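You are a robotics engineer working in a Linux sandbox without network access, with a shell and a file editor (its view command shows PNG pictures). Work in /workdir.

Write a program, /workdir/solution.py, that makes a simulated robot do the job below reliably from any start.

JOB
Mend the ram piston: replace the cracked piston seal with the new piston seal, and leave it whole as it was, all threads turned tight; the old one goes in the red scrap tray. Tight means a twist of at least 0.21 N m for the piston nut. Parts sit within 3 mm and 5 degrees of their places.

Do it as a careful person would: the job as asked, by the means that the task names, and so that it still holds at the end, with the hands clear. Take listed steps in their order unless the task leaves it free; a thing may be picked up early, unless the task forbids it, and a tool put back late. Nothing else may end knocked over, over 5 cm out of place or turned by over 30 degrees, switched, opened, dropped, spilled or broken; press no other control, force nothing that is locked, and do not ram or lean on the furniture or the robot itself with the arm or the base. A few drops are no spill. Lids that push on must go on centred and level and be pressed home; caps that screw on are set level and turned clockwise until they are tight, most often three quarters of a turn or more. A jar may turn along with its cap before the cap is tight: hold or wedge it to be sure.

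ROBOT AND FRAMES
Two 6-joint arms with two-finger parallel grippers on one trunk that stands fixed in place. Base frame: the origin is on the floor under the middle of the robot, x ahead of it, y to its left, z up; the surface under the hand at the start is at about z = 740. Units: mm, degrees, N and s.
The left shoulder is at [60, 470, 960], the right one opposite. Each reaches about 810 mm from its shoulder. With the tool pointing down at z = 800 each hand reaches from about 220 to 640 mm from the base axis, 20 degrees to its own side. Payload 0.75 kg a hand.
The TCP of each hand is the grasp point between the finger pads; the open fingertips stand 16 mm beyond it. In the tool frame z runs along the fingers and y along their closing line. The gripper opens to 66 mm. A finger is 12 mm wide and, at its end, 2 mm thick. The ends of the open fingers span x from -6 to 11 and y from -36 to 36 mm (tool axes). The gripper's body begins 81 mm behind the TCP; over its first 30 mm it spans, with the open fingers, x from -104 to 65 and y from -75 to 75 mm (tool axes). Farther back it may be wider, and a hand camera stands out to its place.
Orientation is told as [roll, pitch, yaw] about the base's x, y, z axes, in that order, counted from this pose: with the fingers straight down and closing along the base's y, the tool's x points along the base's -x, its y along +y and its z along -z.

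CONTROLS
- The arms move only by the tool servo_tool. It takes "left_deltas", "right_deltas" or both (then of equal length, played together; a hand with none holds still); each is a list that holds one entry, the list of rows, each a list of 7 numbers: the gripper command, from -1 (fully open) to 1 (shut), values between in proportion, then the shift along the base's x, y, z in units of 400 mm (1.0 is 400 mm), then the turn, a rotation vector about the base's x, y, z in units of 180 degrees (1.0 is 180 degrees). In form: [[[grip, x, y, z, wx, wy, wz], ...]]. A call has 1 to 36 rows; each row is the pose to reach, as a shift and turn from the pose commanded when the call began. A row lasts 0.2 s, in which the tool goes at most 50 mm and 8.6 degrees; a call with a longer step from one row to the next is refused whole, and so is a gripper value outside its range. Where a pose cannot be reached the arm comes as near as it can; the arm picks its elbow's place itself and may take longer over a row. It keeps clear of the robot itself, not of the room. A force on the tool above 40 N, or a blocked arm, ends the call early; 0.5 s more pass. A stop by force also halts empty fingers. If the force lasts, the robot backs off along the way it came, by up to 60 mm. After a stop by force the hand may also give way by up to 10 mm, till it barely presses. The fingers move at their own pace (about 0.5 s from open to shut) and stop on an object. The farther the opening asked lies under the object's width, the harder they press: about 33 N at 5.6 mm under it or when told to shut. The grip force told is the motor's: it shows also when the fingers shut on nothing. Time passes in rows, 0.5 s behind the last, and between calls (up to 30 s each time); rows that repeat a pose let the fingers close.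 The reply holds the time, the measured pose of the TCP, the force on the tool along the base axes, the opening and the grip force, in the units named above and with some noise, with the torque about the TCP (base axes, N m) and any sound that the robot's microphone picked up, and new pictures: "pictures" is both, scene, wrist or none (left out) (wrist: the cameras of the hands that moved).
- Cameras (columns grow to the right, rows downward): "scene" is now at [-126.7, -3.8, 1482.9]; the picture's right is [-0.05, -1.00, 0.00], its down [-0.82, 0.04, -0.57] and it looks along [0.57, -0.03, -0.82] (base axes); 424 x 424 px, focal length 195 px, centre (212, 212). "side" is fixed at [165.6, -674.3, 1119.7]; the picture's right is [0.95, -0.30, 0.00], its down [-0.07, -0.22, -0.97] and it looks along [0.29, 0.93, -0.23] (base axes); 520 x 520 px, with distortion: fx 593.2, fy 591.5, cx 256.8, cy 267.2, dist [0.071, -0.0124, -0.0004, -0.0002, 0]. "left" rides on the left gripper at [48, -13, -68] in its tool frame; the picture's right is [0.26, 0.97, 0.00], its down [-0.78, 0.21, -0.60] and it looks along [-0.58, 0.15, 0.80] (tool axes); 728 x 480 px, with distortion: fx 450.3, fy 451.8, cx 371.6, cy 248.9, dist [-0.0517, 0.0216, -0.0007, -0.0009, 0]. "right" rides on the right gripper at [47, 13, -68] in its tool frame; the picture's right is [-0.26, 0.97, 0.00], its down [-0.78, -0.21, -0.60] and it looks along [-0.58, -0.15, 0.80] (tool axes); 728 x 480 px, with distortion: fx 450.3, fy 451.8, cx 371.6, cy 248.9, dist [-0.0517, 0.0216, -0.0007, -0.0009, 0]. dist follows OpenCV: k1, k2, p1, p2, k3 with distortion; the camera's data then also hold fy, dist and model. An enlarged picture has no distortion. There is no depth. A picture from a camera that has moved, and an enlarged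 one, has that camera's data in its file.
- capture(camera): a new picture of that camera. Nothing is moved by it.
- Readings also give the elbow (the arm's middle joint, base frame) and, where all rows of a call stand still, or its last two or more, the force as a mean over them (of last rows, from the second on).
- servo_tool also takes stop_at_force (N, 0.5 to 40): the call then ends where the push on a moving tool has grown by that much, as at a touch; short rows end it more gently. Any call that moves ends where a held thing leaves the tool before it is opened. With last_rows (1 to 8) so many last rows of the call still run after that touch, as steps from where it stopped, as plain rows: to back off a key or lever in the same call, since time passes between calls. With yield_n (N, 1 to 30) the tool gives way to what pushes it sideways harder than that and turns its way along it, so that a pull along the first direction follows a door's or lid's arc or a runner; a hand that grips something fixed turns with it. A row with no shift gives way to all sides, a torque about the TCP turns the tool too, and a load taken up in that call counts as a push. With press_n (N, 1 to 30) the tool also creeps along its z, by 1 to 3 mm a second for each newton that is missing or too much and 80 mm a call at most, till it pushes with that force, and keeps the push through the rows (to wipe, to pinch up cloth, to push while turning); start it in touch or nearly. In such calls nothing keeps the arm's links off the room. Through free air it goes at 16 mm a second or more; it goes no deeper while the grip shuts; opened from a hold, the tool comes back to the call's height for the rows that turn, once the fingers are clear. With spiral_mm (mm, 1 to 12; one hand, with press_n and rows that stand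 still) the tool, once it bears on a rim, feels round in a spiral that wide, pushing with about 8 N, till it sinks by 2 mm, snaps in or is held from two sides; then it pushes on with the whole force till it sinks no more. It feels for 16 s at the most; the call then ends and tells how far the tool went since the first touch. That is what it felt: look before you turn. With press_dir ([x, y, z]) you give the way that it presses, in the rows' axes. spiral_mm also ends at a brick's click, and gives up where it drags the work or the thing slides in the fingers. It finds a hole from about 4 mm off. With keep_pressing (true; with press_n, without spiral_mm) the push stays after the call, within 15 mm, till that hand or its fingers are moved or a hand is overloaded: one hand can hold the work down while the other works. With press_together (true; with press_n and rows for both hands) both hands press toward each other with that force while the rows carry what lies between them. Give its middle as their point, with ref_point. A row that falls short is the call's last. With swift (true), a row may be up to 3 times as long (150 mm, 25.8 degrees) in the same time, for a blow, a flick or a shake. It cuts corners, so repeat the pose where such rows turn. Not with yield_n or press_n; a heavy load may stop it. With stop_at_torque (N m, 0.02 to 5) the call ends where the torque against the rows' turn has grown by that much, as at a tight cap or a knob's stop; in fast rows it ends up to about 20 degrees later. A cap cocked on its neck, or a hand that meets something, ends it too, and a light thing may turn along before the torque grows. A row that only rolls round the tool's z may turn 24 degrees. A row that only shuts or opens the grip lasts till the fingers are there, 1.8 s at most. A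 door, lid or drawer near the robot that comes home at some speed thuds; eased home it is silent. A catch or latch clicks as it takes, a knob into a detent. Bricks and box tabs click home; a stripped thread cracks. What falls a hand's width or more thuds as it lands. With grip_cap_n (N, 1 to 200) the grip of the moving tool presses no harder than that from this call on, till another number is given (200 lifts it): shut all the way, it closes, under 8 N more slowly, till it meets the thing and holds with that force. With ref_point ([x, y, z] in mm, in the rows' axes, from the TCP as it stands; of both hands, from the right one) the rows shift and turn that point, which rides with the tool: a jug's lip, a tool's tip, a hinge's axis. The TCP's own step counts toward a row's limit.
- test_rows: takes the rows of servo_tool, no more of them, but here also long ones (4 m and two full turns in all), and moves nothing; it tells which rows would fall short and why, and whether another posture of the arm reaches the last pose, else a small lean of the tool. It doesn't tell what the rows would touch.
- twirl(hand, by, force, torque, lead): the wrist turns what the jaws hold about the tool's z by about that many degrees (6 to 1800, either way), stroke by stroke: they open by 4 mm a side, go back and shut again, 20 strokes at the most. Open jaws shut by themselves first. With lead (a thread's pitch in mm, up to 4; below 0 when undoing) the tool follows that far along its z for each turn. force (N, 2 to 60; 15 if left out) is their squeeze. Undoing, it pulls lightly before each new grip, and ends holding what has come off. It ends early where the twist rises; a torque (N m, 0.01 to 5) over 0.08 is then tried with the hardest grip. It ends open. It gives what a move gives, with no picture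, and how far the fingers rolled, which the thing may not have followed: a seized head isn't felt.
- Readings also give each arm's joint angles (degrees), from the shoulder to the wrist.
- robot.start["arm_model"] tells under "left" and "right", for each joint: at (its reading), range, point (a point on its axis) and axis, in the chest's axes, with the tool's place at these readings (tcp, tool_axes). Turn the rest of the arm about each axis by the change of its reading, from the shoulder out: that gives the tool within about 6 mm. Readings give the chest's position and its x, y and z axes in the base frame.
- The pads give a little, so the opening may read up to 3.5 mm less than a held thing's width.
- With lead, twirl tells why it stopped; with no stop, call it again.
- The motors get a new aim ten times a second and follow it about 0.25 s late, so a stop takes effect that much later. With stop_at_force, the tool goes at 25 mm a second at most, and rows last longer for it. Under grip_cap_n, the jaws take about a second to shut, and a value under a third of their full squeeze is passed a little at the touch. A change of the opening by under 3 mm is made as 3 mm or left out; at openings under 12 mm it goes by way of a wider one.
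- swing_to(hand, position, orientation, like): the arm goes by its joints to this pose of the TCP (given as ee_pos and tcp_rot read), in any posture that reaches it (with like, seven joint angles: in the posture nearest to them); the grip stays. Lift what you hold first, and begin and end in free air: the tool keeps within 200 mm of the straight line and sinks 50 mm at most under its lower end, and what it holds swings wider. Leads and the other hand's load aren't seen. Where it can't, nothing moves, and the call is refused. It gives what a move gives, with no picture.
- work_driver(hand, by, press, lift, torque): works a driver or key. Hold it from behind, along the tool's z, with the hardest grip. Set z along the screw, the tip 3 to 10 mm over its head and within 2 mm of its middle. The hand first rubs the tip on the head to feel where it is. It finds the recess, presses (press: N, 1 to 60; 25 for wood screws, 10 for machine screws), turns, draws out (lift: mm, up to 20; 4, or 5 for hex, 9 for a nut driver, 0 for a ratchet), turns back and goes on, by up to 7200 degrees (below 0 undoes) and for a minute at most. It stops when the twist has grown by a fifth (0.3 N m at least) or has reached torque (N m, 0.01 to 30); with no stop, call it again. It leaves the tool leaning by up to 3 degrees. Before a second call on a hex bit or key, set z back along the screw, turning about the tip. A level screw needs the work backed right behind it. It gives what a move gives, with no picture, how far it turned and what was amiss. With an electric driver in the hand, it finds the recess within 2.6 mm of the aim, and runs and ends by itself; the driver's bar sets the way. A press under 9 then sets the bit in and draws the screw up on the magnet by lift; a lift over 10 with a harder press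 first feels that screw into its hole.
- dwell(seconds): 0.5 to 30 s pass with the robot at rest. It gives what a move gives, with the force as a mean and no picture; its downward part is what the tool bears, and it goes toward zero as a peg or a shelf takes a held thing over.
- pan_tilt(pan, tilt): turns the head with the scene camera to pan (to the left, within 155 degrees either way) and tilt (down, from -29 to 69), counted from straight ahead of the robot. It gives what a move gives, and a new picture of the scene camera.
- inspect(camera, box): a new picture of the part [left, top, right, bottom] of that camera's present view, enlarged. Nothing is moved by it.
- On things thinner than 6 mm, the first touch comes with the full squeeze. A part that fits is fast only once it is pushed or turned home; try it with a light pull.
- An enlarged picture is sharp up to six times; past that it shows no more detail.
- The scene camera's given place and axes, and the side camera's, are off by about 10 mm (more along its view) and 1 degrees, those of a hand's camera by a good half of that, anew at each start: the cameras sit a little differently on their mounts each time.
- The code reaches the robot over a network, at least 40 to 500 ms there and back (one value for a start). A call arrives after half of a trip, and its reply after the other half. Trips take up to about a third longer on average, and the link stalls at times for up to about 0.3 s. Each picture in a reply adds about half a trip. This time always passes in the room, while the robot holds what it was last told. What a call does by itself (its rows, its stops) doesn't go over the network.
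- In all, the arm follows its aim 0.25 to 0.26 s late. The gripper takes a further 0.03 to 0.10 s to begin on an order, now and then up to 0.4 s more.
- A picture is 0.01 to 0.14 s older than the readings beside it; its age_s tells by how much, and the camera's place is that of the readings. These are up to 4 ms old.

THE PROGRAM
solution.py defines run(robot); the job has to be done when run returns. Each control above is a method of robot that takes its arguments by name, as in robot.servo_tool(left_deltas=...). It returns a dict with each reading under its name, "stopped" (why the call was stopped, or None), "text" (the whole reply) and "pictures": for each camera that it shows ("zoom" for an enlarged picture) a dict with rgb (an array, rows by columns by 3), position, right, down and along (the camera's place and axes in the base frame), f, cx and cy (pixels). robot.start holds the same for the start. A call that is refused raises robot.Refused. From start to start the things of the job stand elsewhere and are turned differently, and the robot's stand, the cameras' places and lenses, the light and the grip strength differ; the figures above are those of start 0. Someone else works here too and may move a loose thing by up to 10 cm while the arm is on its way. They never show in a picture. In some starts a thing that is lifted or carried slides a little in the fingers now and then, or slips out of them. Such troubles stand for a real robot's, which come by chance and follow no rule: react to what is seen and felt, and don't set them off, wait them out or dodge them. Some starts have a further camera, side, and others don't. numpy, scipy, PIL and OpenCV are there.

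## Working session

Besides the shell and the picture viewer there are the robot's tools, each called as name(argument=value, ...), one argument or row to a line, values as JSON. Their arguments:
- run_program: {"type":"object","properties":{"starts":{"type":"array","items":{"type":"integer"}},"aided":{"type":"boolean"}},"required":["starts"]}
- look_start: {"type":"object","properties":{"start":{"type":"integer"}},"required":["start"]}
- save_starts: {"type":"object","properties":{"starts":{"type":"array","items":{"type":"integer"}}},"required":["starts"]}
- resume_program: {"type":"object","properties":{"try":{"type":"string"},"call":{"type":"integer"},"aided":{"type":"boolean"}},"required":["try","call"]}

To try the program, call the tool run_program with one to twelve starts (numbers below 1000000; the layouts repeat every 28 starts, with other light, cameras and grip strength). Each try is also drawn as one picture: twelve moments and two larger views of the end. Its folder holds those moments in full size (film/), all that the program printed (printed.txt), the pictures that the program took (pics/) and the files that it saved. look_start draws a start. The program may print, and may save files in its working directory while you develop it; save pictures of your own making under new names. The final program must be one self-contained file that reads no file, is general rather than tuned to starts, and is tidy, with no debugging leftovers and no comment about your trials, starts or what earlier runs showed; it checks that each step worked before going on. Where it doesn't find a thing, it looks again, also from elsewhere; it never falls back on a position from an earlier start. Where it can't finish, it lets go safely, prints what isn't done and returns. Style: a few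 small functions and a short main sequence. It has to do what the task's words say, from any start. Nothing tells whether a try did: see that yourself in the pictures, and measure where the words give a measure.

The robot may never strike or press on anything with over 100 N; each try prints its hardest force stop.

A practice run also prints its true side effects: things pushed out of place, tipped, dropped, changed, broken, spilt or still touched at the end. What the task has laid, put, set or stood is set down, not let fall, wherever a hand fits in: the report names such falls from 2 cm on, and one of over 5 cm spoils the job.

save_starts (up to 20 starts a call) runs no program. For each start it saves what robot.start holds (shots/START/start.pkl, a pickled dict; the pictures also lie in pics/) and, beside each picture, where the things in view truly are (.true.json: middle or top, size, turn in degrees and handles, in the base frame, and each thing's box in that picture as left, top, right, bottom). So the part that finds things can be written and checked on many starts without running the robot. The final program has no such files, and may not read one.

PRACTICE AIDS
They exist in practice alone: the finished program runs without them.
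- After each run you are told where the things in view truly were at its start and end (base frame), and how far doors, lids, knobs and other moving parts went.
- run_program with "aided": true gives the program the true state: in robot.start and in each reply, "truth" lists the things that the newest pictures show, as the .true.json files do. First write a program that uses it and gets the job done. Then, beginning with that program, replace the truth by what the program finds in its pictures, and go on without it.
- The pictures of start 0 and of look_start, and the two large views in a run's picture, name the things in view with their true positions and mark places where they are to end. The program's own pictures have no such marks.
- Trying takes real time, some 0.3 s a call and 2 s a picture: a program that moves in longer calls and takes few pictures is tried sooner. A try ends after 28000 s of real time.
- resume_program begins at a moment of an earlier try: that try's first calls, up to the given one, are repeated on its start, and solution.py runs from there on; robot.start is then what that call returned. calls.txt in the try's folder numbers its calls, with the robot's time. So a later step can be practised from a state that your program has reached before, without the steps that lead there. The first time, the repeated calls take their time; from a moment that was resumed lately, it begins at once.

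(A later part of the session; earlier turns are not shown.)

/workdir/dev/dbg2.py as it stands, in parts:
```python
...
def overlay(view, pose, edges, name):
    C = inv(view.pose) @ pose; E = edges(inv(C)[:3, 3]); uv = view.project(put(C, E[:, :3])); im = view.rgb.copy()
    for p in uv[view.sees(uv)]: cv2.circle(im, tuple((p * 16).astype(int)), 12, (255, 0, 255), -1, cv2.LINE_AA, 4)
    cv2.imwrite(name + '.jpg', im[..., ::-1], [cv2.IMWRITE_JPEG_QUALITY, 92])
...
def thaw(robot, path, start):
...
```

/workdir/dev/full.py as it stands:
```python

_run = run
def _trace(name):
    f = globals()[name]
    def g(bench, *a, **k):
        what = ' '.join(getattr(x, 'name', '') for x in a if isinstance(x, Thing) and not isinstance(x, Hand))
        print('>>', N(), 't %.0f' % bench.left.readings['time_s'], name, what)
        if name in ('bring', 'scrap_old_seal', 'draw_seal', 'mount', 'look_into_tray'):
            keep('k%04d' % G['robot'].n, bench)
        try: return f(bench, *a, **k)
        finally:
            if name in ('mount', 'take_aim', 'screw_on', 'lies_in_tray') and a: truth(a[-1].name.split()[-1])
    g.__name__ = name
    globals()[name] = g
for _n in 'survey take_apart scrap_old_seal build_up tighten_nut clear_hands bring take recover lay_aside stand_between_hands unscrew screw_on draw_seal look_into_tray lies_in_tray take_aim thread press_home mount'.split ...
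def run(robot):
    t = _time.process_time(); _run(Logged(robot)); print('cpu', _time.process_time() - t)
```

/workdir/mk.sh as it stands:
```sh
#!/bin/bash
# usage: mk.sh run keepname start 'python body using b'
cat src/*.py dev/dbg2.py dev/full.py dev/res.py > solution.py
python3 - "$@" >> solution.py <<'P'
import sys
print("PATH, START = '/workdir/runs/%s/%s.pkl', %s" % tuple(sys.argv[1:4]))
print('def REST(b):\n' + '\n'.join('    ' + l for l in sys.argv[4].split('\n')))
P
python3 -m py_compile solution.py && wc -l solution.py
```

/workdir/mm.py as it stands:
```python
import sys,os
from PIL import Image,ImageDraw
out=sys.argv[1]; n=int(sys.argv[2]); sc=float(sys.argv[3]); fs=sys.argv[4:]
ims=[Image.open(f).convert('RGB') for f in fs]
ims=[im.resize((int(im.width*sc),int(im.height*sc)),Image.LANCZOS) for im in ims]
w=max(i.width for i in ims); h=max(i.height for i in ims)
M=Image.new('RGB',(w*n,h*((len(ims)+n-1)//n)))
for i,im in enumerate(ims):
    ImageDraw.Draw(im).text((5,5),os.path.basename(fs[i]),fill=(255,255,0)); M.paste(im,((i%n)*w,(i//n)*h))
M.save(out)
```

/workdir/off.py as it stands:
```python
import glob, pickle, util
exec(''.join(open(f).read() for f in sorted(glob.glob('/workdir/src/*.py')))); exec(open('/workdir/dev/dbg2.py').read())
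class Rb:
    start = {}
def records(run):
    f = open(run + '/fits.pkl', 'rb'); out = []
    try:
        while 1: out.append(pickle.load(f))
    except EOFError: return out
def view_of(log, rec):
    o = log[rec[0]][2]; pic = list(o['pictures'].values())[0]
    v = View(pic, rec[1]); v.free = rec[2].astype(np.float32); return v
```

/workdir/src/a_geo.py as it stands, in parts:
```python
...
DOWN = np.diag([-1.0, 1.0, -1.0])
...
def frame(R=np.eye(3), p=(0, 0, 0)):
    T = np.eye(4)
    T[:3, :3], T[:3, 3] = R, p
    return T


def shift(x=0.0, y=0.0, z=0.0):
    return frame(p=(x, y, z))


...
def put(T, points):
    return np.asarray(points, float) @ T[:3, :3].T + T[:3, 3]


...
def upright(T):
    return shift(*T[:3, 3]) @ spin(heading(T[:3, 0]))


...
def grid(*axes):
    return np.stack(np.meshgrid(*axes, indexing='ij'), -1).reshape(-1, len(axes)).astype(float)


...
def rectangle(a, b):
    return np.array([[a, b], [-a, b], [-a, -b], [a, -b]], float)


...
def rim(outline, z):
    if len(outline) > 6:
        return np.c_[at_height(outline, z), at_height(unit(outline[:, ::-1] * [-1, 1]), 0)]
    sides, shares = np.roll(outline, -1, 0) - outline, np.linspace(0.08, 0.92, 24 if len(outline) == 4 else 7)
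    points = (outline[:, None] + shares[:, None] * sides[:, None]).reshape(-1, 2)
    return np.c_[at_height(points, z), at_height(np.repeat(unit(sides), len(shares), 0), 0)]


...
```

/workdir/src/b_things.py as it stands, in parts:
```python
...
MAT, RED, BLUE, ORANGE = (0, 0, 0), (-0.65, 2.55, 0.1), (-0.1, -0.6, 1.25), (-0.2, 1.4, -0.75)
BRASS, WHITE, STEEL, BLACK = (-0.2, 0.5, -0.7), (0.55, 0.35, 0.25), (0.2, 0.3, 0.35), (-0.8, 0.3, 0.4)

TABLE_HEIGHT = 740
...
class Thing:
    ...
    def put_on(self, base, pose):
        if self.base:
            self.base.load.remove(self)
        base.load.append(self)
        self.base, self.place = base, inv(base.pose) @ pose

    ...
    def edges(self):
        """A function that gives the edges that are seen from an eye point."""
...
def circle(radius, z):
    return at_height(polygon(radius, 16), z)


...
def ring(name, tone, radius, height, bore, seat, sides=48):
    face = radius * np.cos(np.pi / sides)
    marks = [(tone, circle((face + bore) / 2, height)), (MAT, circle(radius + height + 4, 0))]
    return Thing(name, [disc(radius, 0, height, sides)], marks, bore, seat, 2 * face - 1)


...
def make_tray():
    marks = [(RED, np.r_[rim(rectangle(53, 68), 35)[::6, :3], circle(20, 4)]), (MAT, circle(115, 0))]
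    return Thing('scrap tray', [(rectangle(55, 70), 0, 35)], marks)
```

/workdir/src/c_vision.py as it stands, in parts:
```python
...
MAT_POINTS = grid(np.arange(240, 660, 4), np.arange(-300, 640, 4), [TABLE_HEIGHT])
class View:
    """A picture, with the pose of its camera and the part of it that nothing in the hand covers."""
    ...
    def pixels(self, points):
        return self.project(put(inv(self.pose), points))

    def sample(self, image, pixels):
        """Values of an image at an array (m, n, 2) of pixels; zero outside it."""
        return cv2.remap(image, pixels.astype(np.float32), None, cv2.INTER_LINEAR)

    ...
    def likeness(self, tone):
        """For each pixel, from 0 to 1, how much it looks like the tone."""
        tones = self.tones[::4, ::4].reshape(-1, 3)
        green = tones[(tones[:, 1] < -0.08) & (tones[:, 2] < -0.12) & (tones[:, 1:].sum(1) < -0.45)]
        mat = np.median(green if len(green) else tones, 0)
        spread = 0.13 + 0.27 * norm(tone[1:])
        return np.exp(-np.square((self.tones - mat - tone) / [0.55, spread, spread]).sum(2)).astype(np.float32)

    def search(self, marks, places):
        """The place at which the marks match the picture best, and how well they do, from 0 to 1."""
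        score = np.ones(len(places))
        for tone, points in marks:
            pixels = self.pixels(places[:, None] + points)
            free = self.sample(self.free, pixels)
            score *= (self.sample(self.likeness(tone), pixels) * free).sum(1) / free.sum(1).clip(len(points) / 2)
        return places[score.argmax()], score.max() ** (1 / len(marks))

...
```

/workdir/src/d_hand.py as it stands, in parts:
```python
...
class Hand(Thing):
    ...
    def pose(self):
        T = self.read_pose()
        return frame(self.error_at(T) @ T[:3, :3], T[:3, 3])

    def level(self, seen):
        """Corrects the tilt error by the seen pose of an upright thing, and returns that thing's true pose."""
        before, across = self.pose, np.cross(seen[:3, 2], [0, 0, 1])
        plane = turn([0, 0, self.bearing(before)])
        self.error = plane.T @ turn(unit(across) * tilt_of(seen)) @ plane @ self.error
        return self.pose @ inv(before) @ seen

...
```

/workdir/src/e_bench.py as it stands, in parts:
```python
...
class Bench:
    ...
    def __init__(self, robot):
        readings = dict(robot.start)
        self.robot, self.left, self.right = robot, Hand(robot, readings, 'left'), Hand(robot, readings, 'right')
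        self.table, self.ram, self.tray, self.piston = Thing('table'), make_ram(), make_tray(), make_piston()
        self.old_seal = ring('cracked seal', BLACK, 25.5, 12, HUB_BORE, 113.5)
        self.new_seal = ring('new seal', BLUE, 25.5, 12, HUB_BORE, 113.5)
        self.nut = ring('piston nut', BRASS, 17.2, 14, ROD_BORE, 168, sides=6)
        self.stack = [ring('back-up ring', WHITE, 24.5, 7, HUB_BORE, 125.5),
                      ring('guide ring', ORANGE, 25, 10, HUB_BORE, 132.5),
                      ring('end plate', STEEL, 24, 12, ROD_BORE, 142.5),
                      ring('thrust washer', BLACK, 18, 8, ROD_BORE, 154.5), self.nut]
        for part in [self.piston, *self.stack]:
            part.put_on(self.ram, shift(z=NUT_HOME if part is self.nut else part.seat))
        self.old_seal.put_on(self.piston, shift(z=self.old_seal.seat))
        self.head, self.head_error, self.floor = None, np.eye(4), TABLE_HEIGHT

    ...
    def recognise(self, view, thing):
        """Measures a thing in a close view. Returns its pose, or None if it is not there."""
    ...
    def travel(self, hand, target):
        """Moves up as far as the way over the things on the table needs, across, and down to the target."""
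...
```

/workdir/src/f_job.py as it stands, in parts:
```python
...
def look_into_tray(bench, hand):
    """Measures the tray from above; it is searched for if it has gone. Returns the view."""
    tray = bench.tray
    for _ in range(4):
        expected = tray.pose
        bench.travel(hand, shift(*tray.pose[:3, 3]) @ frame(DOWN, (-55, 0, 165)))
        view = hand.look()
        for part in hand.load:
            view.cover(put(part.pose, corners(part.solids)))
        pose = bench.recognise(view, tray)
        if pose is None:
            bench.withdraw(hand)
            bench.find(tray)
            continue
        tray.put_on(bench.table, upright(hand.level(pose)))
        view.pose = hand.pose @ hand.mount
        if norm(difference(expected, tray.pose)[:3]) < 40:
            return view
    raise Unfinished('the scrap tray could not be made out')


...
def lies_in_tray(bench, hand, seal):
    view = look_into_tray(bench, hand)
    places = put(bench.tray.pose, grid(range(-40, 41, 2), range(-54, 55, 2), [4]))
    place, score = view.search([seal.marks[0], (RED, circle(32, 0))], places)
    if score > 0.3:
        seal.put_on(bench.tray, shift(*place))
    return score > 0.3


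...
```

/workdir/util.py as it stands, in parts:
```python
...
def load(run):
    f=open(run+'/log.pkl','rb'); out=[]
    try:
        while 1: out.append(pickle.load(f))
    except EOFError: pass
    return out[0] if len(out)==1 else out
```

```bash
cd /workdir && cat runs/026_start0/printed.txt | cut -c1-220 | head -150
```

```text
    #2 l settle(1) miss [-1.4  0.7 -0.4  0.1  0.3  0.3] [ 401.4  329.3 1020.4] [-0.1 -0.3 -0.3] F [1.6, -1.2, -0.4] Tz -0.07 w 65.8
>> #3 t 510 scrap_old_seal 
KEEP k0003 #3 t 510.0
>> #3 t 510 look_into_tray 
KEEP k0003 #3 t 510.0
    #5 r settle(1) miss [-0.6 -1.9  0.3  0.1  0.  -0.1] [ 417.6 -110.1  905.5] [-0.1 -0.   0.1] F [-0.2, 1.1, -1.5] Tz -0.07 w 49.5
    #6 search [516.  -88.  740.8] 0.64
    #6 fit scrap tray on table q 0.20 [516.  -88.8 742.1] [-1.2  0.7 39.8] moved [44.  23.2  1.3] tilt 1.4
    #8 r settle(1) miss [ 1.4  0.7  0.   0.1 -0.3 -0.3] [ 398.6 -270.7 1020. ] [-0.1  0.3  0.3] F [0.6, 0.9, 1.2] Tz -0.06 w 49.0
    #10 search [ 468.  -120.   740.8] 0.69
    #12 r settle(1) miss [-0.8 -0.5  1.4 -0.1  0.3  0. ] [ 413.8 -119.5  904.4] [ 0.1 -0.3 -0. ] F [1.7, 1.3, 0.3] Tz 0.08 w 49.0
    #13 search [ 510.  -106.   740.8] 0.64
    #13 fit scrap tray on table q 0.19 [ 512.9 -107.1  740.5] [ 0.1  0.1 -0.5] moved [44.9 12.9 -0.3] tilt 0.2
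    #15 r settle(1) miss [ 1.2  2.6 -0.1  0.2 -0.3  0.2] [ 398.8 -272.6 1020.1] [-0.2  0.3 -0.2] F [-1.7, -0.1, -1.7] Tz -0.07 w 49.0
    #16 search [ 472.  -112.   740.8] 0.69
    #18 r settle(1) miss [-2.4 -0.1  0.2 -0.3  0.3  0. ] [ 419.4 -111.9  905.6] [ 0.3 -0.3 -0. ] F [3.6, 2.5, 0.1] Tz 0.0 w 49.0
    #19 search [444.  -98.  740.8] 0.62
    #19 fit scrap tray on table q 0.77 [444.5 -97.6 740.5] [-0.3  1.2 92.9] moved [-27.5  14.4  -0.2] tilt 1.1
    #23 r settle(4) miss [ 0.4 -1.6 -0.2 -0.2  0.  -0.1] [444.  -92.9 817.5] [  0.1 -25.    0.1] F [-0.2, 0.8, -0.8] Tz 0.05 w 49.0
    #34 r push(11) -55.0 -> 8.0 [440.9 -92.7 770.5] [  0.6 -24.3  -0.6] F [1.0, -0.5, 1.6] Tz 0.02 w 48.8
    #36 r jaws(1) 58.0 [439.6 -93.7 768.6] [  0.8 -24.3  -0.3] F [1.5, 1.8, 0.5] Tz -0.01 w 57.8
>> #36 t 563 lies_in_tray cracked seal
>> #36 t 563 look_into_tray 
KEEP k0036 #36 t 563.2
    #39 search [ 486.  -104.8  741. ] 0.70
    #39 fit scrap tray on table q 0.53 [ 483.9 -103.   743.2] [ 2.1  1.6 92.5] moved [37.9 -8.2  2.2] tilt 2.3
    #41 search [ 498.4 -131.7  747.1] 0.69
    #41 fit scrap tray on table q 0.19 [ 495.2 -127.1  746.8] [  0.1  -0.  139.5] moved [  4.8 -23.5  -0.3] tilt 0.0
    #43 r settle(1) miss [-0.6 -1.2  1.6 -0.2  0.  -0.3] [ 400.6 -268.8 1018.4] [ 0.2 -0.   0.3] F [3.3, 3.5, 1.5] Tz -0.03 w 57.8
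    #44 search [500.  -96.  740.8] 0.66
    #46 r settle(1) miss [-1.8  0.6  1.  -0.1  0.1  0.1] [446.8 -96.6 904.8] [ 0.1 -0.1 -0.1] F [1.8, 1.2, -0.6] Tz 0.11 w 57.8
    #47 search [ 502.  -128.   740.8] 0.65
    #47 fit scrap tray on table q 0.30 [ 496.6 -124.9  740.2] [-0.   0.2 89.6] moved [ -3.4 -28.9  -0.6] tilt 0.2
    #49 r settle(1) miss [ 0.4  1.1  1.1  0.2 -0.1  0. ] [ 399.6 -271.1 1018.9] [-0.2  0.1 -0. ] F [4.0, 3.3, 1.6] Tz -0.11 w 57.8
    #50 search [500.  -96.  740.8] 0.67
    #52 r settle(1) miss [-0.8  0.3  0.7 -0.  -0.1  0.1] [445.8 -96.3 905.1] [ 0.   0.1 -0.1] F [-6.1, -6.4, -0.8] Tz 0.05 w 57.8
    #53 search [ 504.  -126.   740.8] 0.67
    #53 fit scrap tray on table q 0.24 [ 504.8 -124.   740.9] [ 0.3  0.4 90.2] moved [  4.8 -28.    0.2] tilt 0.4
    #55 r settle(1) miss [ 1.1  0.5 -0.2  0.1 -0.2  0.2] [ 398.9 -270.5 1020.2] [-0.1  0.2 -0.2] F [0.5, 1.9, 1.9] Tz -0.06 w 57.8
    #56 search [500.  -96.  740.8] 0.66
      truth [('new pisto', [544.0, 334.0, 746.0], 0), ('cracked p', [443.0, -100.0, 750.0], 0)]
KEEP end #56 t 595.2
>> #56 t 595 clear_hands 
    #57 r jaws(1) 66.0 [ 399.1 -271.4 1019.8] [-0.3  0.2 -0.2] F [-0.1, 0.7, 0.8] Tz -0.01 w 65.8
Traceback (most recent call last):
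  File "solution.py", line 1278, in run
    try: REST(b)
         ~~~~^^^
  File "solution.py", line 1283, in REST
    scrap_old_seal(b); build_up(b); tighten_nut(b)
    ~~~~~~~~~~~~~~^^^
  File "solution.py", line 1267, in g
    try: return f(bench, *a, **k)
                ~^^^^^^^^^^^^^^^^
  File "solution.py", line 1147, in scrap_old_seal
    persist(bench, bench.right, bench.old_seal, scrap)
    ~~~~~~~^^^^^^^^^^^^^^^^^^^^^^^^^^^^^^^^^^^^^^^^^^^
  File "solution.py", line 820, in persist
    return step(bench, hand, part)
  File "solution.py", line 1041, in scrap
    if not lies_in_tray(bench, hand, seal):
           ~~~~~~~~~~~~^^^^^^^^^^^^^^^^^^^
  File "solution.py", line 1267, in g
    try: return f(bench, *a, **k)
                ~^^^^^^^^^^^^^^^^
  File "solution.py", line 1046, in lies_in_tray
    view = look_into_tray(bench, hand)
  File "solution.py", line 1267, in g
    try: return f(bench, *a, **k)
                ~^^^^^^^^^^^^^^^^
  File "solution.py", line 1019, in look_into_tray
    raise Unfinished('the scrap tray could not be made out')
<run_path>.Unfinished: the scrap tray could not be made out
```

```bash
cd /workdir && python3 mm.py /tmp/m.png 3 0.7 runs/026_start0/pics/{339,346,352,373,375,382}_right.png runs/026_start0/pics/{343,378}_zoom.png
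```

```text
(no output)
```

View /tmp/m.png

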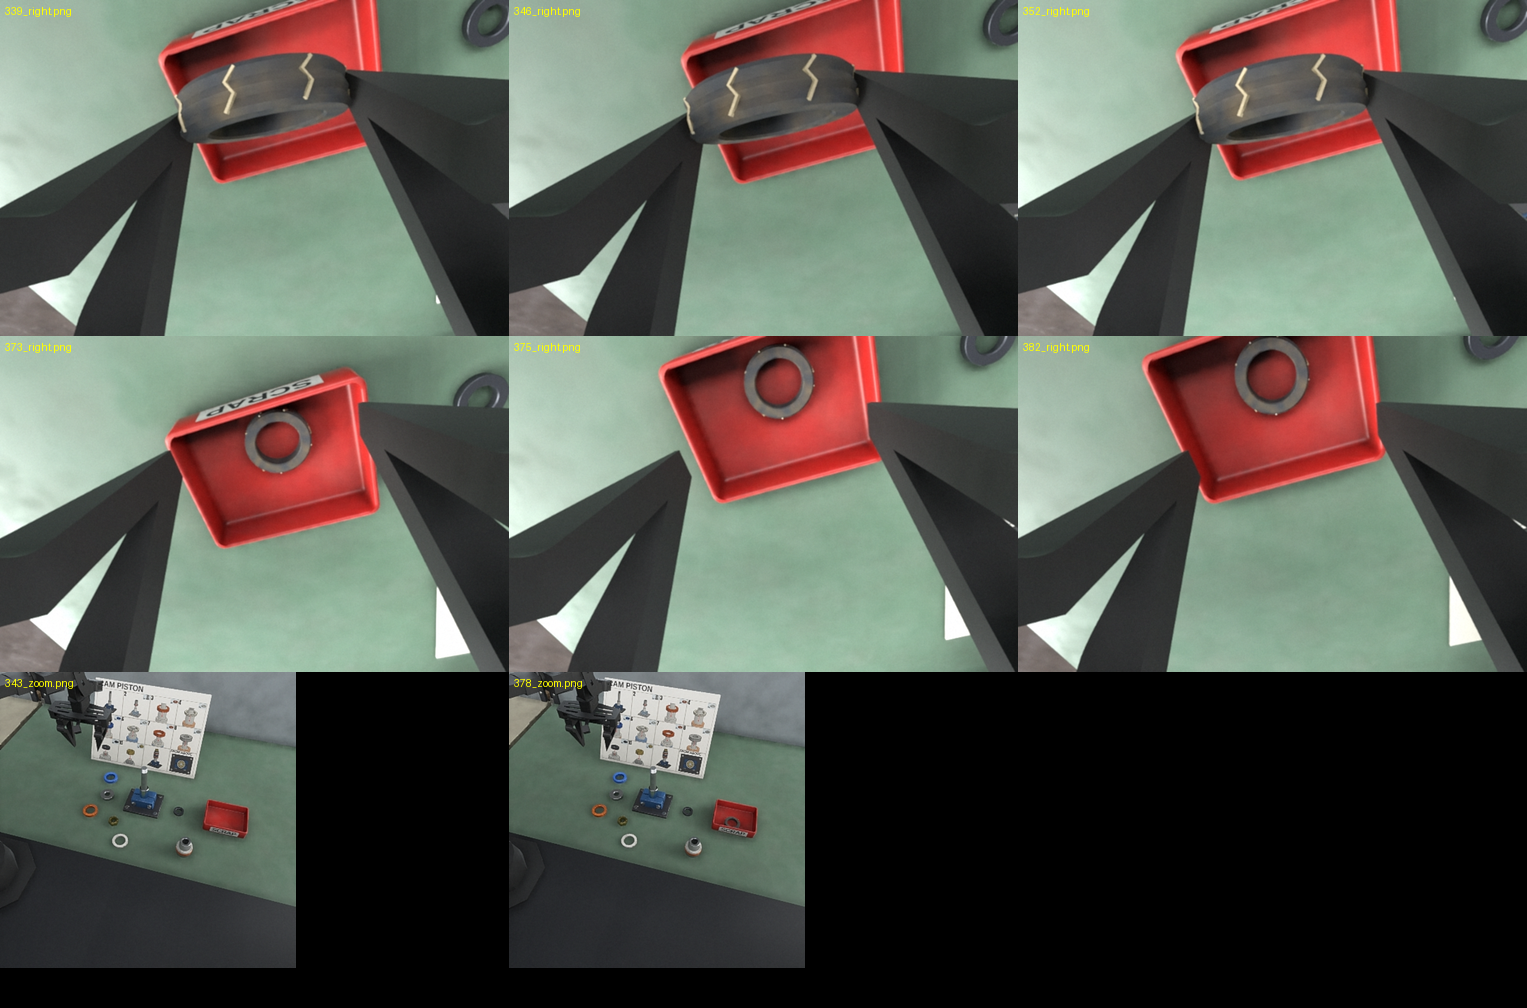

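```bash
cd /workdir && cat > /tmp/t1.py <<'E'
exec(open('/workdir/off.py').read())
import json
log = util.load('runs/026_start0'); recs = records('runs/026_start0')
ims=[]
for rec in recs:
    v = view_of(log, rec)
    L = v.likeness(RED); M = v.likeness(MAT)
    ims.append(np.dstack([v.free*60, M*255, L*255]).astype(np.uint8))
    print(rec[0], v.pose[:3,3], v.pose[:3,2])
while len(ims)%3: ims.append(ims[0]*0)
cv2.imwrite('/tmp/l.png', cv2.resize(np.vstack([np.hstack(ims[i:i+3]) for i in range(0,len(ims),3)]), None, fx=.6, fy=.6))
for s in range(30):
    f = sorted(glob.glob('shots/%d/pics/*scene*.true.json'%s))[0]
    T = json.load(open(f))
    T = T if isinstance(T, list) else T.get('things', T)
    print(s, [(t['name'][:8], t.get('centre', t.get('top')), t.get('yaw', t.get('turn'))) for t in T if 'tray' in t['name']])
print(T)
E
python3 /tmp/t1.py
```

```text
6 [ 373.  -100.1  978.4] [ 0.6 -0.2 -0.8]
13 [ 368.9 -109.5  976.9] [ 0.6 -0.2 -0.8]
19 [ 374.6 -102.2  978.3] [ 0.6 -0.2 -0.8]
39 [347.8 -83.2 976.6] [ 0.6 -0.2 -0.8]
41 [392.4 -95.3 988.6] [ 0.6 -0.2 -0.8]
47 [402.3 -86.5 977.6] [ 0.6 -0.2 -0.8]
53 [401.3 -86.1 978.1] [ 0.6 -0.2 -0.8]
0 [('red scra', [460.0, -105.0, 757.0], -90.0)]
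1 []
2 [('red scra', [460.0, -105.0, 757.0], -90.0)]
3 [('red scra', [460.0, -105.0, 757.0], -90.0)]
4 [('red scra', [460.0, -105.0, 757.0], -90.0)]
5 []
6 [('red scra', [460.0, -105.0, 757.0], -90.0)]
7 []
8 [('red scra', [460.0, -155.0, 757.0], -90.0)]
9 [('red scra', [460.0, -55.0, 757.0], -90.0)]
10 [('red scra', [460.0, -105.0, 757.0], -90.0)]
11 [('red scra', [460.0, -105.0, 757.0], -90.0)]
12 [('red scra', [460.0, -105.0, 757.0], -90.0)]
13 [('red scra', [460.0, -155.0, 757.0], -90.0)]
14 [('red scra', [460.0, -105.0, 757.0], -90.0)]
15 [('red scra', [460.0, -105.0, 757.0], -90.0)]
16 [('red scra', [460.0, -105.0, 757.0], -90.0)]
17 [('red scra', [460.0, -105.0, 757.0], -90.0)]
18 [('red scra', [460.0, -105.0, 757.0], -90.0)]
19 [('red scra', [460.0, -105.0, 757.0], -90.0)]
20 [('red scra', [460.0, -155.0, 757.0], -90.0)]
21 [('red scra', [460.0, -105.0, 757.0], -90.0)]
22 [('red scra', [460.0, -105.0, 757.0], -90.0)]
23 [('red scra', [460.0, -105.0, 757.0], -90.0)]
24 [('red scra', [460.0, -105.0, 757.0], -90.0)]
25 [('red scra', [460.0, -105.0, 757.0], -90.0)]
26 [('red scra', [460.0, -155.0, 757.0], -90.0)]
27 [('red scra', [460.0, -155.0, 757.0], -90.0)]
28 [('red scra', [460.0, -105.0, 757.0], -90.0)]
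29 []
[{'name': 'piston body', 'centre': [460.0, 280.0, 854.0], 'size': [48.0, 48.0, 58.0], 'yaw': -90.0, 'tilt': 0, 'foot_top_z': [825.0, 883.0]}, {'name': 'guide ring', 'centre': [460.0, 280.0, 842.0], 'size': [50.0, 50.0, 10.0], 'yaw': -90.0, 'tilt': 0, 'foot_top_z': [837.0, 847.0]}, {'name': 'back-up ring', 'centre': [460.0, 280.0, 850.0], 'size': [49.0, 49.0, 7.0], 'yaw': -90.0, 'tilt': 0, 'foot_top_z': [847.0, 854.0]}, {'name': 'new piston seal', 'centre': [420.0, 549.0, 746.0], 'size': [51.0, 51.0, 12.0], 'yaw': -23.0, 'tilt': 0, 'foot_top_z': [740.0, 752.0], 'box': [140, 174, 149, 182]}, {'name': 'back-up ring', 'centre': [460.0, 280.0, 869.0], 'size': [49.0, 49.0, 7.0], 'yaw': -90.0, 'tilt': 0, 'foot_top_z': [866.0, 873.0]}, {'name': 'guide ring', 'centre': [460.0, 280.0, 878.0], 'size': [50.0, 50.0, 10.0], 'yaw': -90.0, 'tilt': 0, 'foot_top_z': [873.0, 883.0]}, {'name': 'piston end plate', 'centre': [460.0, 280.0, 888.0], 'size': [48.0, 48.0, 12.0], 'yaw': -90.0, 'tilt': 0, 'foot_top_z': [882.0, 894.0]}, {'name': 'thrust washer', 'centre': [460.0, 280.0, 898.0], 'size': [36.0, 36.0, 8.0], 'yaw': -90.0, 'tilt': 0, 'foot_top_z': [894.0, 902.0]}, {'name': 'piston nut', 'centre': [460.0, 280.0, 909.0], 'size': [30.0, 35.0, 14.0], 'yaw': -90.0, 'tilt': 0, 'foot_top_z': [902.0, 916.0], 'box': [183, 155, 190, 161]}, {'name': 'cracked piston seal', 'centre': [460.0, 280.0, 860.0], 'size': [51.0, 51.0, 12.0], 'yaw': -90.0, 'tilt': 0, 'foot_top_z': [854.0, 866.0]}, {'name': 'scrap', 'top': [460.0, -5.0, 744.0], 'size': [132.0, 102.0], 'yaw': -90.0}, {'name': 'leaflet', 'centre': [657.0, 317.0, 873.0], 'size': [420.0, 193.0, 265.0], 'yaw': -78.0, 'tilt': 0, 'foot_top_z': [740.0, 1005.0], 'box': [149, 110, 229, 168]}]
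```

View /tmp/l.png

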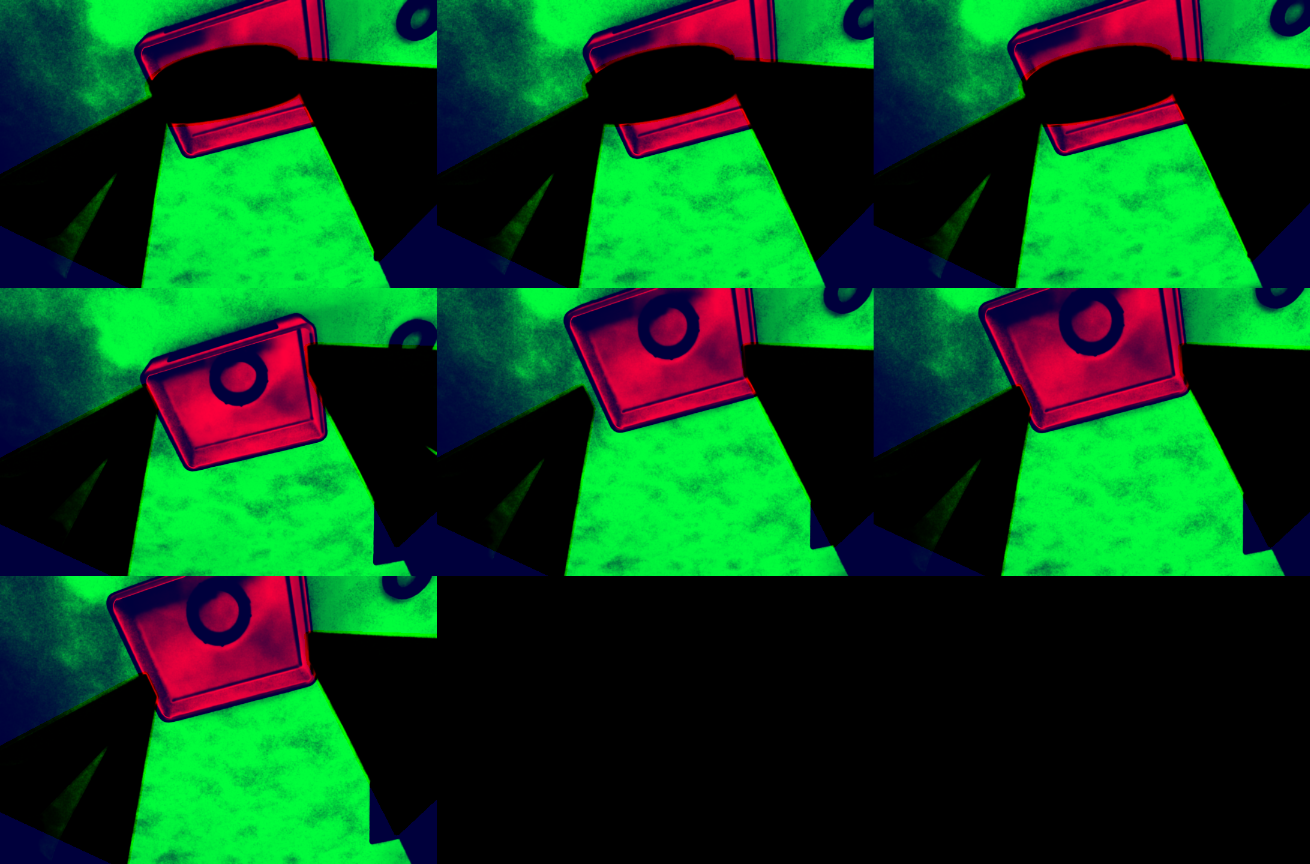

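```bash
cd /workdir && python3 - <<'E'
import re
s=open('src/c_vision.py').read()
s=s.replace("""            free = self.sample(self.free, pixels)
            score *= (self.sample(self.likeness(tone), pixels) * free).sum(1) / free.sum(1).clip(len(points) / 2)
""","""            score *= 0.2 + self.sample((self.likeness(tone) - 0.2) * self.free, pixels).mean(1)
""")
s=s.replace('''"""The place at which the marks match the picture best, and how well they do, from 0 to 1."""''','''"""The place at which the marks match the picture best, and how well: from 0 to 1, and 0.2 where unseen."""''')
s=s.replace("score.max() ** (1 / len(marks))","abs(score.max()) ** (1 / len(marks))")
open('src/c_vision.py','w').write(s)
s=open('src/b_things.py').read()
s=s.replace("marks = [(RED, np.r_[rim(rectangle(53, 68), 35)[::6, :3], circle(20, 4)]), (MAT, circle(115, 0))]","marks = [(RED, grid(range(-54, 55, 9), range(-68, 69, 8), [22]))]")
open('src/b_things.py','w').write(s)
E
cat > /tmp/t2.py <<'E'
exec(open('/workdir/off.py').read())
import time
ims=[]
for run in ('runs/026_start0','runs/025_start0'):
  log = util.load(run); recs = records(run)
  b = thaw(Rb, 'runs/026_start0/k0003.pkl', 0)
  for rec in recs:
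    v = view_of(log, rec)
    b.tray.put_on(b.table, shift(470,-110,b.floor))
    t=time.time(); pose = b.recognise(v, b.tray); print(time.time()-t)
    if pose is not None:
        overlay(v, pose, b.tray.edges(), '/tmp/o%d'%len(ims)); ims.append('/tmp/o%d.jpg'%len(ims))
  for i,(n,k,o) in enumerate(log[1:],1):
    if n=='inspect':
        v=View(o['pictures']['zoom']); v.pose=b.head_error@v.pose
        t=time.time(); v.search(b.tray.marks, MAT_POINTS); print(time.time()-t)
import os; os.system('python3 mm.py /tmp/m.png 3 0.7 '+' '.join(ims))
E
python3 /tmp/t2.py
```

```text
     search [ 472.  -108.   740.8] 0.38
     fit scrap tray on table q 0.85 [ 467.7 -110.8  736.3] [-1.4  2.   2.5] moved [-2.3 -0.8 -4.5] tilt 2.5
0.10991239547729492
     search [ 472.  -108.   740.8] 0.39
     fit scrap tray on table q 0.84 [ 468.1 -110.2  735.6] [-1.   1.6  2.8] moved [-1.9 -0.2 -5.1] tilt 1.9
0.10601329803466797
     search [ 470.  -108.   740.8] 0.37
     fit scrap tray on table q 0.87 [ 467.5 -110.7  736.1] [-1.4  2.1  2.5] moved [-2.5 -0.7 -4.6] tilt 2.5
0.08206343650817871
     search [ 476.  -110.   740.8] 0.64
     fit scrap tray on table q 0.67 [ 474.  -108.8  736.2] [-1.8  0.   1.7] moved [ 4.   1.2 -4.6] tilt 1.8
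0.26175832748413086
     search [ 476.  -114.   740.8] 0.53
     fit scrap tray on table q 0.75 [ 476.8 -111.   738.6] [-1.6  1.1  1.7] moved [ 6.8 -1.  -2.1] tilt 1.9
0.22583913803100586
     search [ 476.  -114.   740.8] 0.52
     fit scrap tray on table q 0.83 [ 478.8 -113.   732.8] [-1.3 -2.4  1.7] moved [ 8.8 -3.  -8. ] tilt 2.7
0.08565378189086914
     search [ 476.  -114.   740.8] 0.53
     fit scrap tray on table q 0.81 [ 479.3 -113.   733.3] [-1.3 -2.3  1.6] moved [ 9.3 -3.  -7.4] tilt 2.6
0.08507537841796875
     search [456. -88. 740.] 0.62
1.0100197792053223
     search [456. -88. 740.] 0.61
0.4676389694213867
     search [460. -88. 740.] 0.58
0.45050573348999023
     search [460. -88. 740.] 0.58
0.4420492649078369
     search [460. -88. 740.] 0.58
0.5685544013977051
     search [ 476.  -108.   740.8] 0.35
     fit scrap tray on table q 1.00 [ 463.8 -103.5  739.2] [-1.  -2.1  3.4] moved [-6.2  6.5 -1.6] tilt 2.3
0.08354973793029785
     search [ 470.  -108.   740.8] 0.34
     fit scrap tray on table q 1.00 [ 464.9 -104.3  737.7] [-1.  -1.5  3.2] moved [-5.1  5.7 -3.1] tilt 1.8
0.08293485641479492
     search [ 468.  -108.   740.8] 0.35
     fit scrap tray on table q 0.74 [ 465.5 -103.7  738.7] [ 0.5 -0.2  5.3] moved [-4.5  6.3 -2.1] tilt 0.5
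0.1568162441253662
     search [ 468.  -106.   740.8] 0.34
     fit scrap tray on table q 0.68 [ 465.3 -103.8  738.6] [ 0.5 -0.2  5.3] moved [-4.7  6.2 -2.2] tilt 0.5
0.15541672706604004
     search [456. -88. 740.] 0.61
0.46926236152648926
     search [456. -88. 740.] 0.61
0.454287052154541
     search [456. -88. 740.] 0.61
0.45120811462402344
     search [456. -88. 740.] 0.61
0.7028598785400391
     search [456. -88. 740.] 0.61
0.4715590476989746
```

View /tmp/m.png

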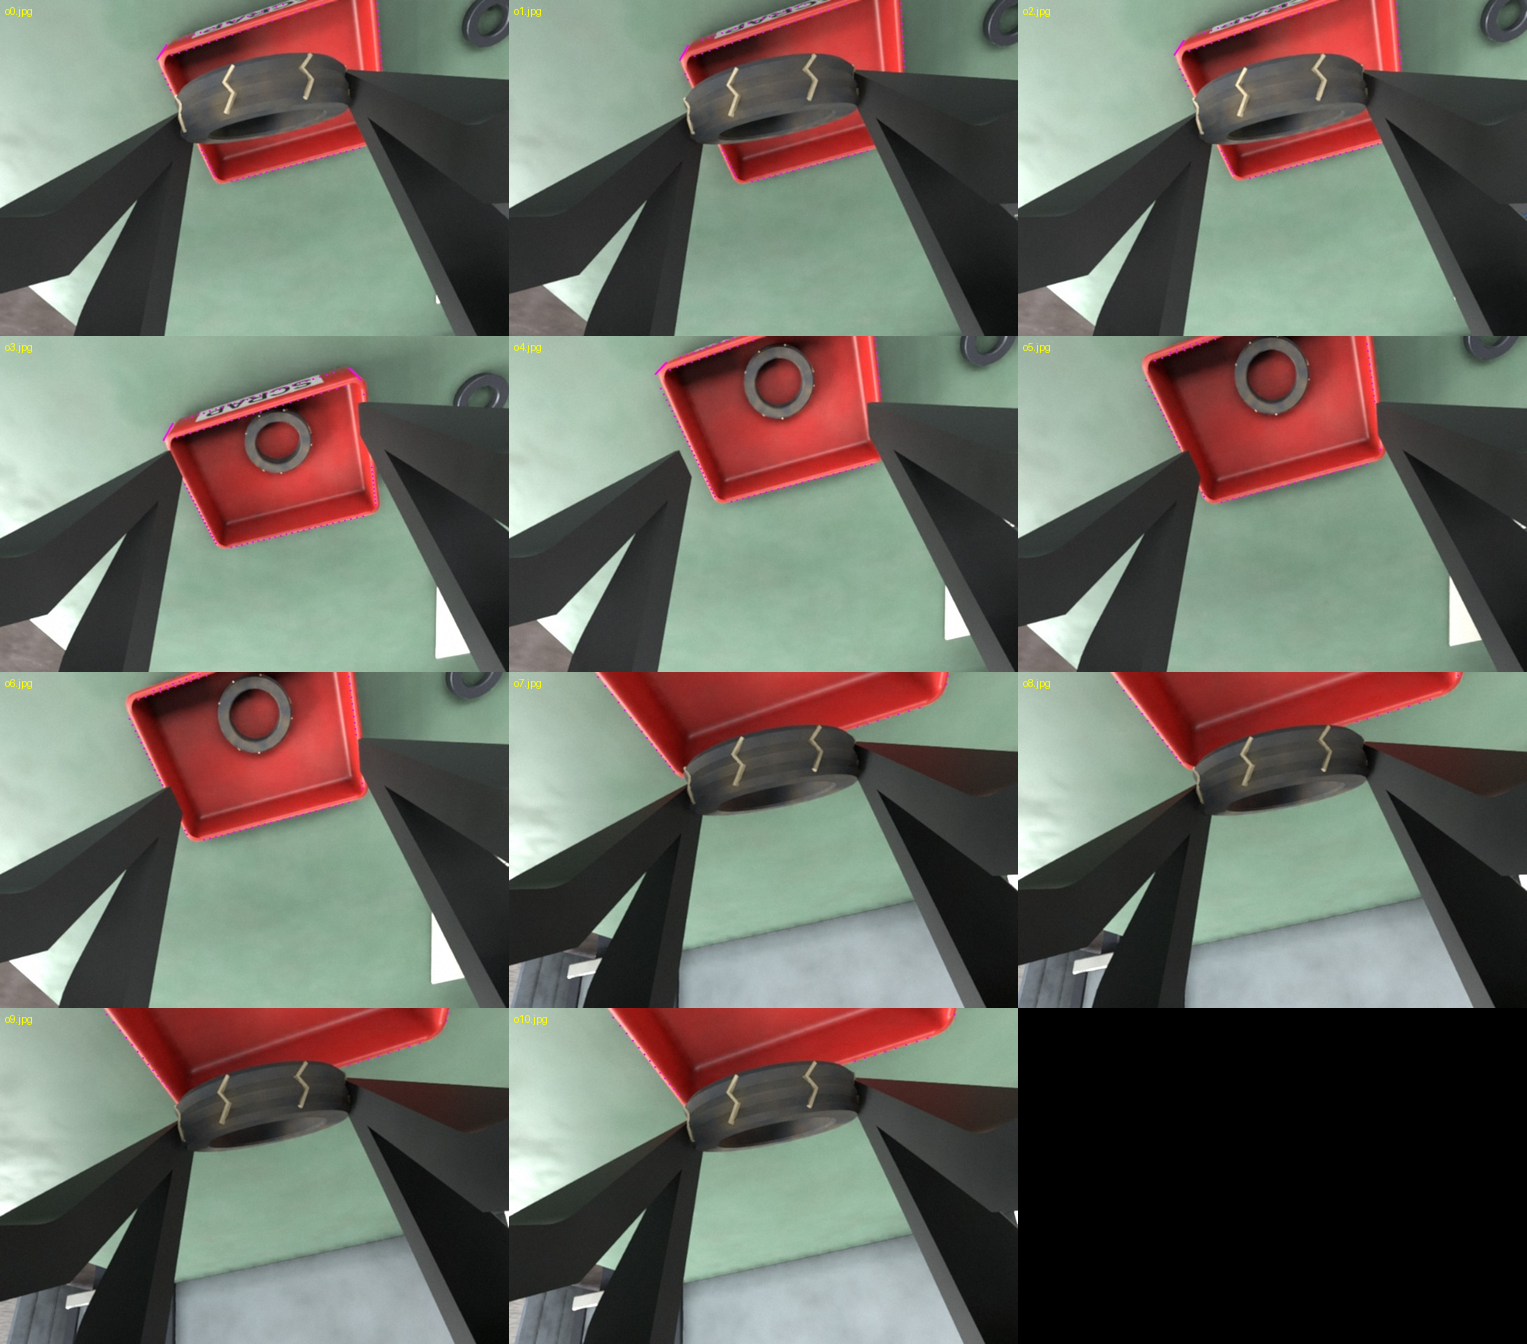

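```bash
cd /workdir && python3 - <<'E'
s=open('src/f_job.py').read()
s=s.replace("""        bench.travel(hand, shift(*tray.pose[:3, 3]) @ frame(DOWN, (-55, 0, 165)))""","""        bench.travel(hand, shift(*tray.pose[:3, 3]) @ frame(DOWN, (-70, 0, 165)))""")
s=s.replace("""        tray.put_on(bench.table, upright(hand.level(pose)))
        view.pose = hand.pose @ hand.mount
""","""        tray.put_on(bench.table, upright(pose))
""")
open('src/f_job.py','w').write(s)
E
cat > /tmp/t3.py <<'E'
exec(open('/workdir/off.py').read())
import time, json
for run in ('runs/026_start0','runs/025_start0'):
  log = util.load(run); recs = records(run)
  b = thaw(Rb, 'runs/026_start0/k0003.pkl', 0)
  for rec in recs:
    v = view_of(log, rec)
    b.tray.put_on(b.table, shift(470,-110,b.floor))
    pose = b.recognise(v, b.tray); b.tray.put_on(b.table, upright(pose))
    places = put(b.tray.pose, grid(range(-40, 41, 2), range(-54, 55, 2), [4]))
    print('SEAL', end=''); p,_=v.search([b.old_seal.marks[0], (RED, circle(32, 0))], places)
    px = v.pixels(p + b.old_seal.marks[0][1])
    tones = v.tones[::4, ::4].reshape(-1, 3)
    green = tones[(tones[:, 1] < -0.08) & (tones[:, 2] < -0.12) & (tones[:, 1:].sum(1) < -0.45)]
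    print('      tone', np.round(np.median(v.sample(v.tones, px[None])[0],0) - np.median(green,0),2).tolist())
E
python3 /tmp/t3.py | grep -v "^ *search\|fit"; grep -n "search" runs/024_start0/printed.txt
```

```text
SEAL     search [462.8 -89.  740.3] 0.29
      tone [-0.49000000953674316, 0.3799999952316284, 0.1899999976158142]
SEAL     search [461.4 -96.5 739.6] 0.28
      tone [-0.5099999904632568, 0.38999998569488525, 0.18000000715255737]
SEAL     search [466.6 -88.7 740.1] 0.28
      tone [-0.49000000953674316, 0.4000000059604645, 0.18000000715255737]
SEAL     search [ 455.8 -103.4  740.2] 0.37
      tone [-0.28999999165534973, 0.41999998688697815, 0.17000000178813934]
SEAL     search [ 456.7 -107.6  742.6] 0.37
      tone [-0.3100000023841858, 0.4099999964237213, 0.18000000715255737]
SEAL     search [ 458.7 -107.6  736.8] 0.35
      tone [-0.28999999165534973, 0.4099999964237213, 0.18000000715255737]
SEAL     search [ 461.1 -105.5  737.3] 0.35
      tone [-0.2800000011920929, 0.4300000071525574, 0.18000000715255737]
SEAL     search [ 459.3 -129.8  743.2] 0.25
      tone [-5.110000133514404, 0.36000001430511475, 0.27000001072883606]
SEAL     search [ 477.1 -107.6  741.7] 0.25
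      tone [-5.119999885559082, 0.3499999940395355, 0.25999999046325684]
SEAL     search [ 458.4 -134.5  742.7] 0.25
      tone [-5.050000190734863, 0.3499999940395355, 0.25999999046325684]
SEAL     search [476.7 -96.7 742.6] 0.25
      tone [-5.150000095367432, 0.3499999940395355, 0.25999999046325684]
6:    #8 search [448. 196. 740.] 0.44
11:    #15 search [452. 186. 740.] 0.80
19:    #23 search [ 472.  -112.   740.8] 0.69
20:    #24 search [540.  344.  740.8] 0.76
122:    #233 search [309.3  20.6 755.8] 0.45
125:    #236 search [314.8   8.5 748.3] 0.58
129:    #239 search [327.3   8.4 746.3] 0.57
135:    #255 search [287.3  20.6 725.8] 0.24
138:    #257 search [288.7  12.9 734. ] 0.39
142:    #260 search [291.8  15.8 734. ] 0.36
```

```bash
cd /workdir && python3 - <<'E'
s=open('src/b_things.py').read()
s=s.replace("""BRASS, WHITE, STEEL, BLACK = (-0.2, 0.5, -0.7), (0.55, 0.35, 0.25), (0.2, 0.3, 0.35), (-0.8, 0.3, 0.4)
""","""BRASS, WHITE, STEEL = (-0.2, 0.5, -0.7), (0.55, 0.35, 0.25), (0.2, 0.3, 0.35)
GREY, BLACK = (-0.4, 0.4, 0.2), (-0.8, 0.3, 0.4)
""")
open('src/b_things.py','w').write(s)
s=open('src/e_bench.py').read()
s=s.replace("ring('cracked seal', BLACK","ring('cracked seal', GREY")
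open('src/e_bench.py','w').write(s)
s=open('src/f_job.py').read()
s=s.replace("""    place, score = view.search([seal.marks[0], (RED, circle(32, 0))], places)
    if score > 0.3:
        seal.put_on(bench.tray, shift(*place))
    return score > 0.3
""","""    place, score = view.search([seal.marks[0], (RED, np.r_[circle(10, 0), circle(36, 0)])], places)
    if score > 0.4:
        seal.put_on(bench.tray, shift(*place))
    return score > 0.4
""")
open('src/f_job.py','w').write(s)
E
sed -i 's/(RED, circle(32, 0))/(RED, np.r_[circle(10, 0), circle(36, 0)])/' /tmp/t3.py; python3 /tmp/t3.py | grep  "SEAL"
./mk.sh 024_start0 k0286 0 'b.withdraw(b.left); b.right.move(frame(DOWN, b.right.pose[:3, 3]))
scrap_old_seal(b); build_up(b); tighten_nut(b)'
```

```text
SEAL     search [430.9 -92.4 740.3] 0.31
SEAL     search [431.1 -91.9 739.6] 0.30
SEAL     search [ 431.4 -108.2  740.1] 0.28
SEAL     search [ 455.8 -103.4  740.2] 0.72
SEAL     search [ 458.7 -107.5  742.6] 0.66
SEAL     search [ 458.7 -107.6  736.8] 0.66
SEAL     search [ 457.1 -103.6  737.3] 0.66
SEAL     search [ 504.9 -121.1  743.2] 0.24
SEAL     search [474.4 -95.8 741.7] 0.23
SEAL     search [ 503.4 -122.2  742.7] 0.24
SEAL     search [475.4 -82.8 742.6] 0.23
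1282 solution.py
```

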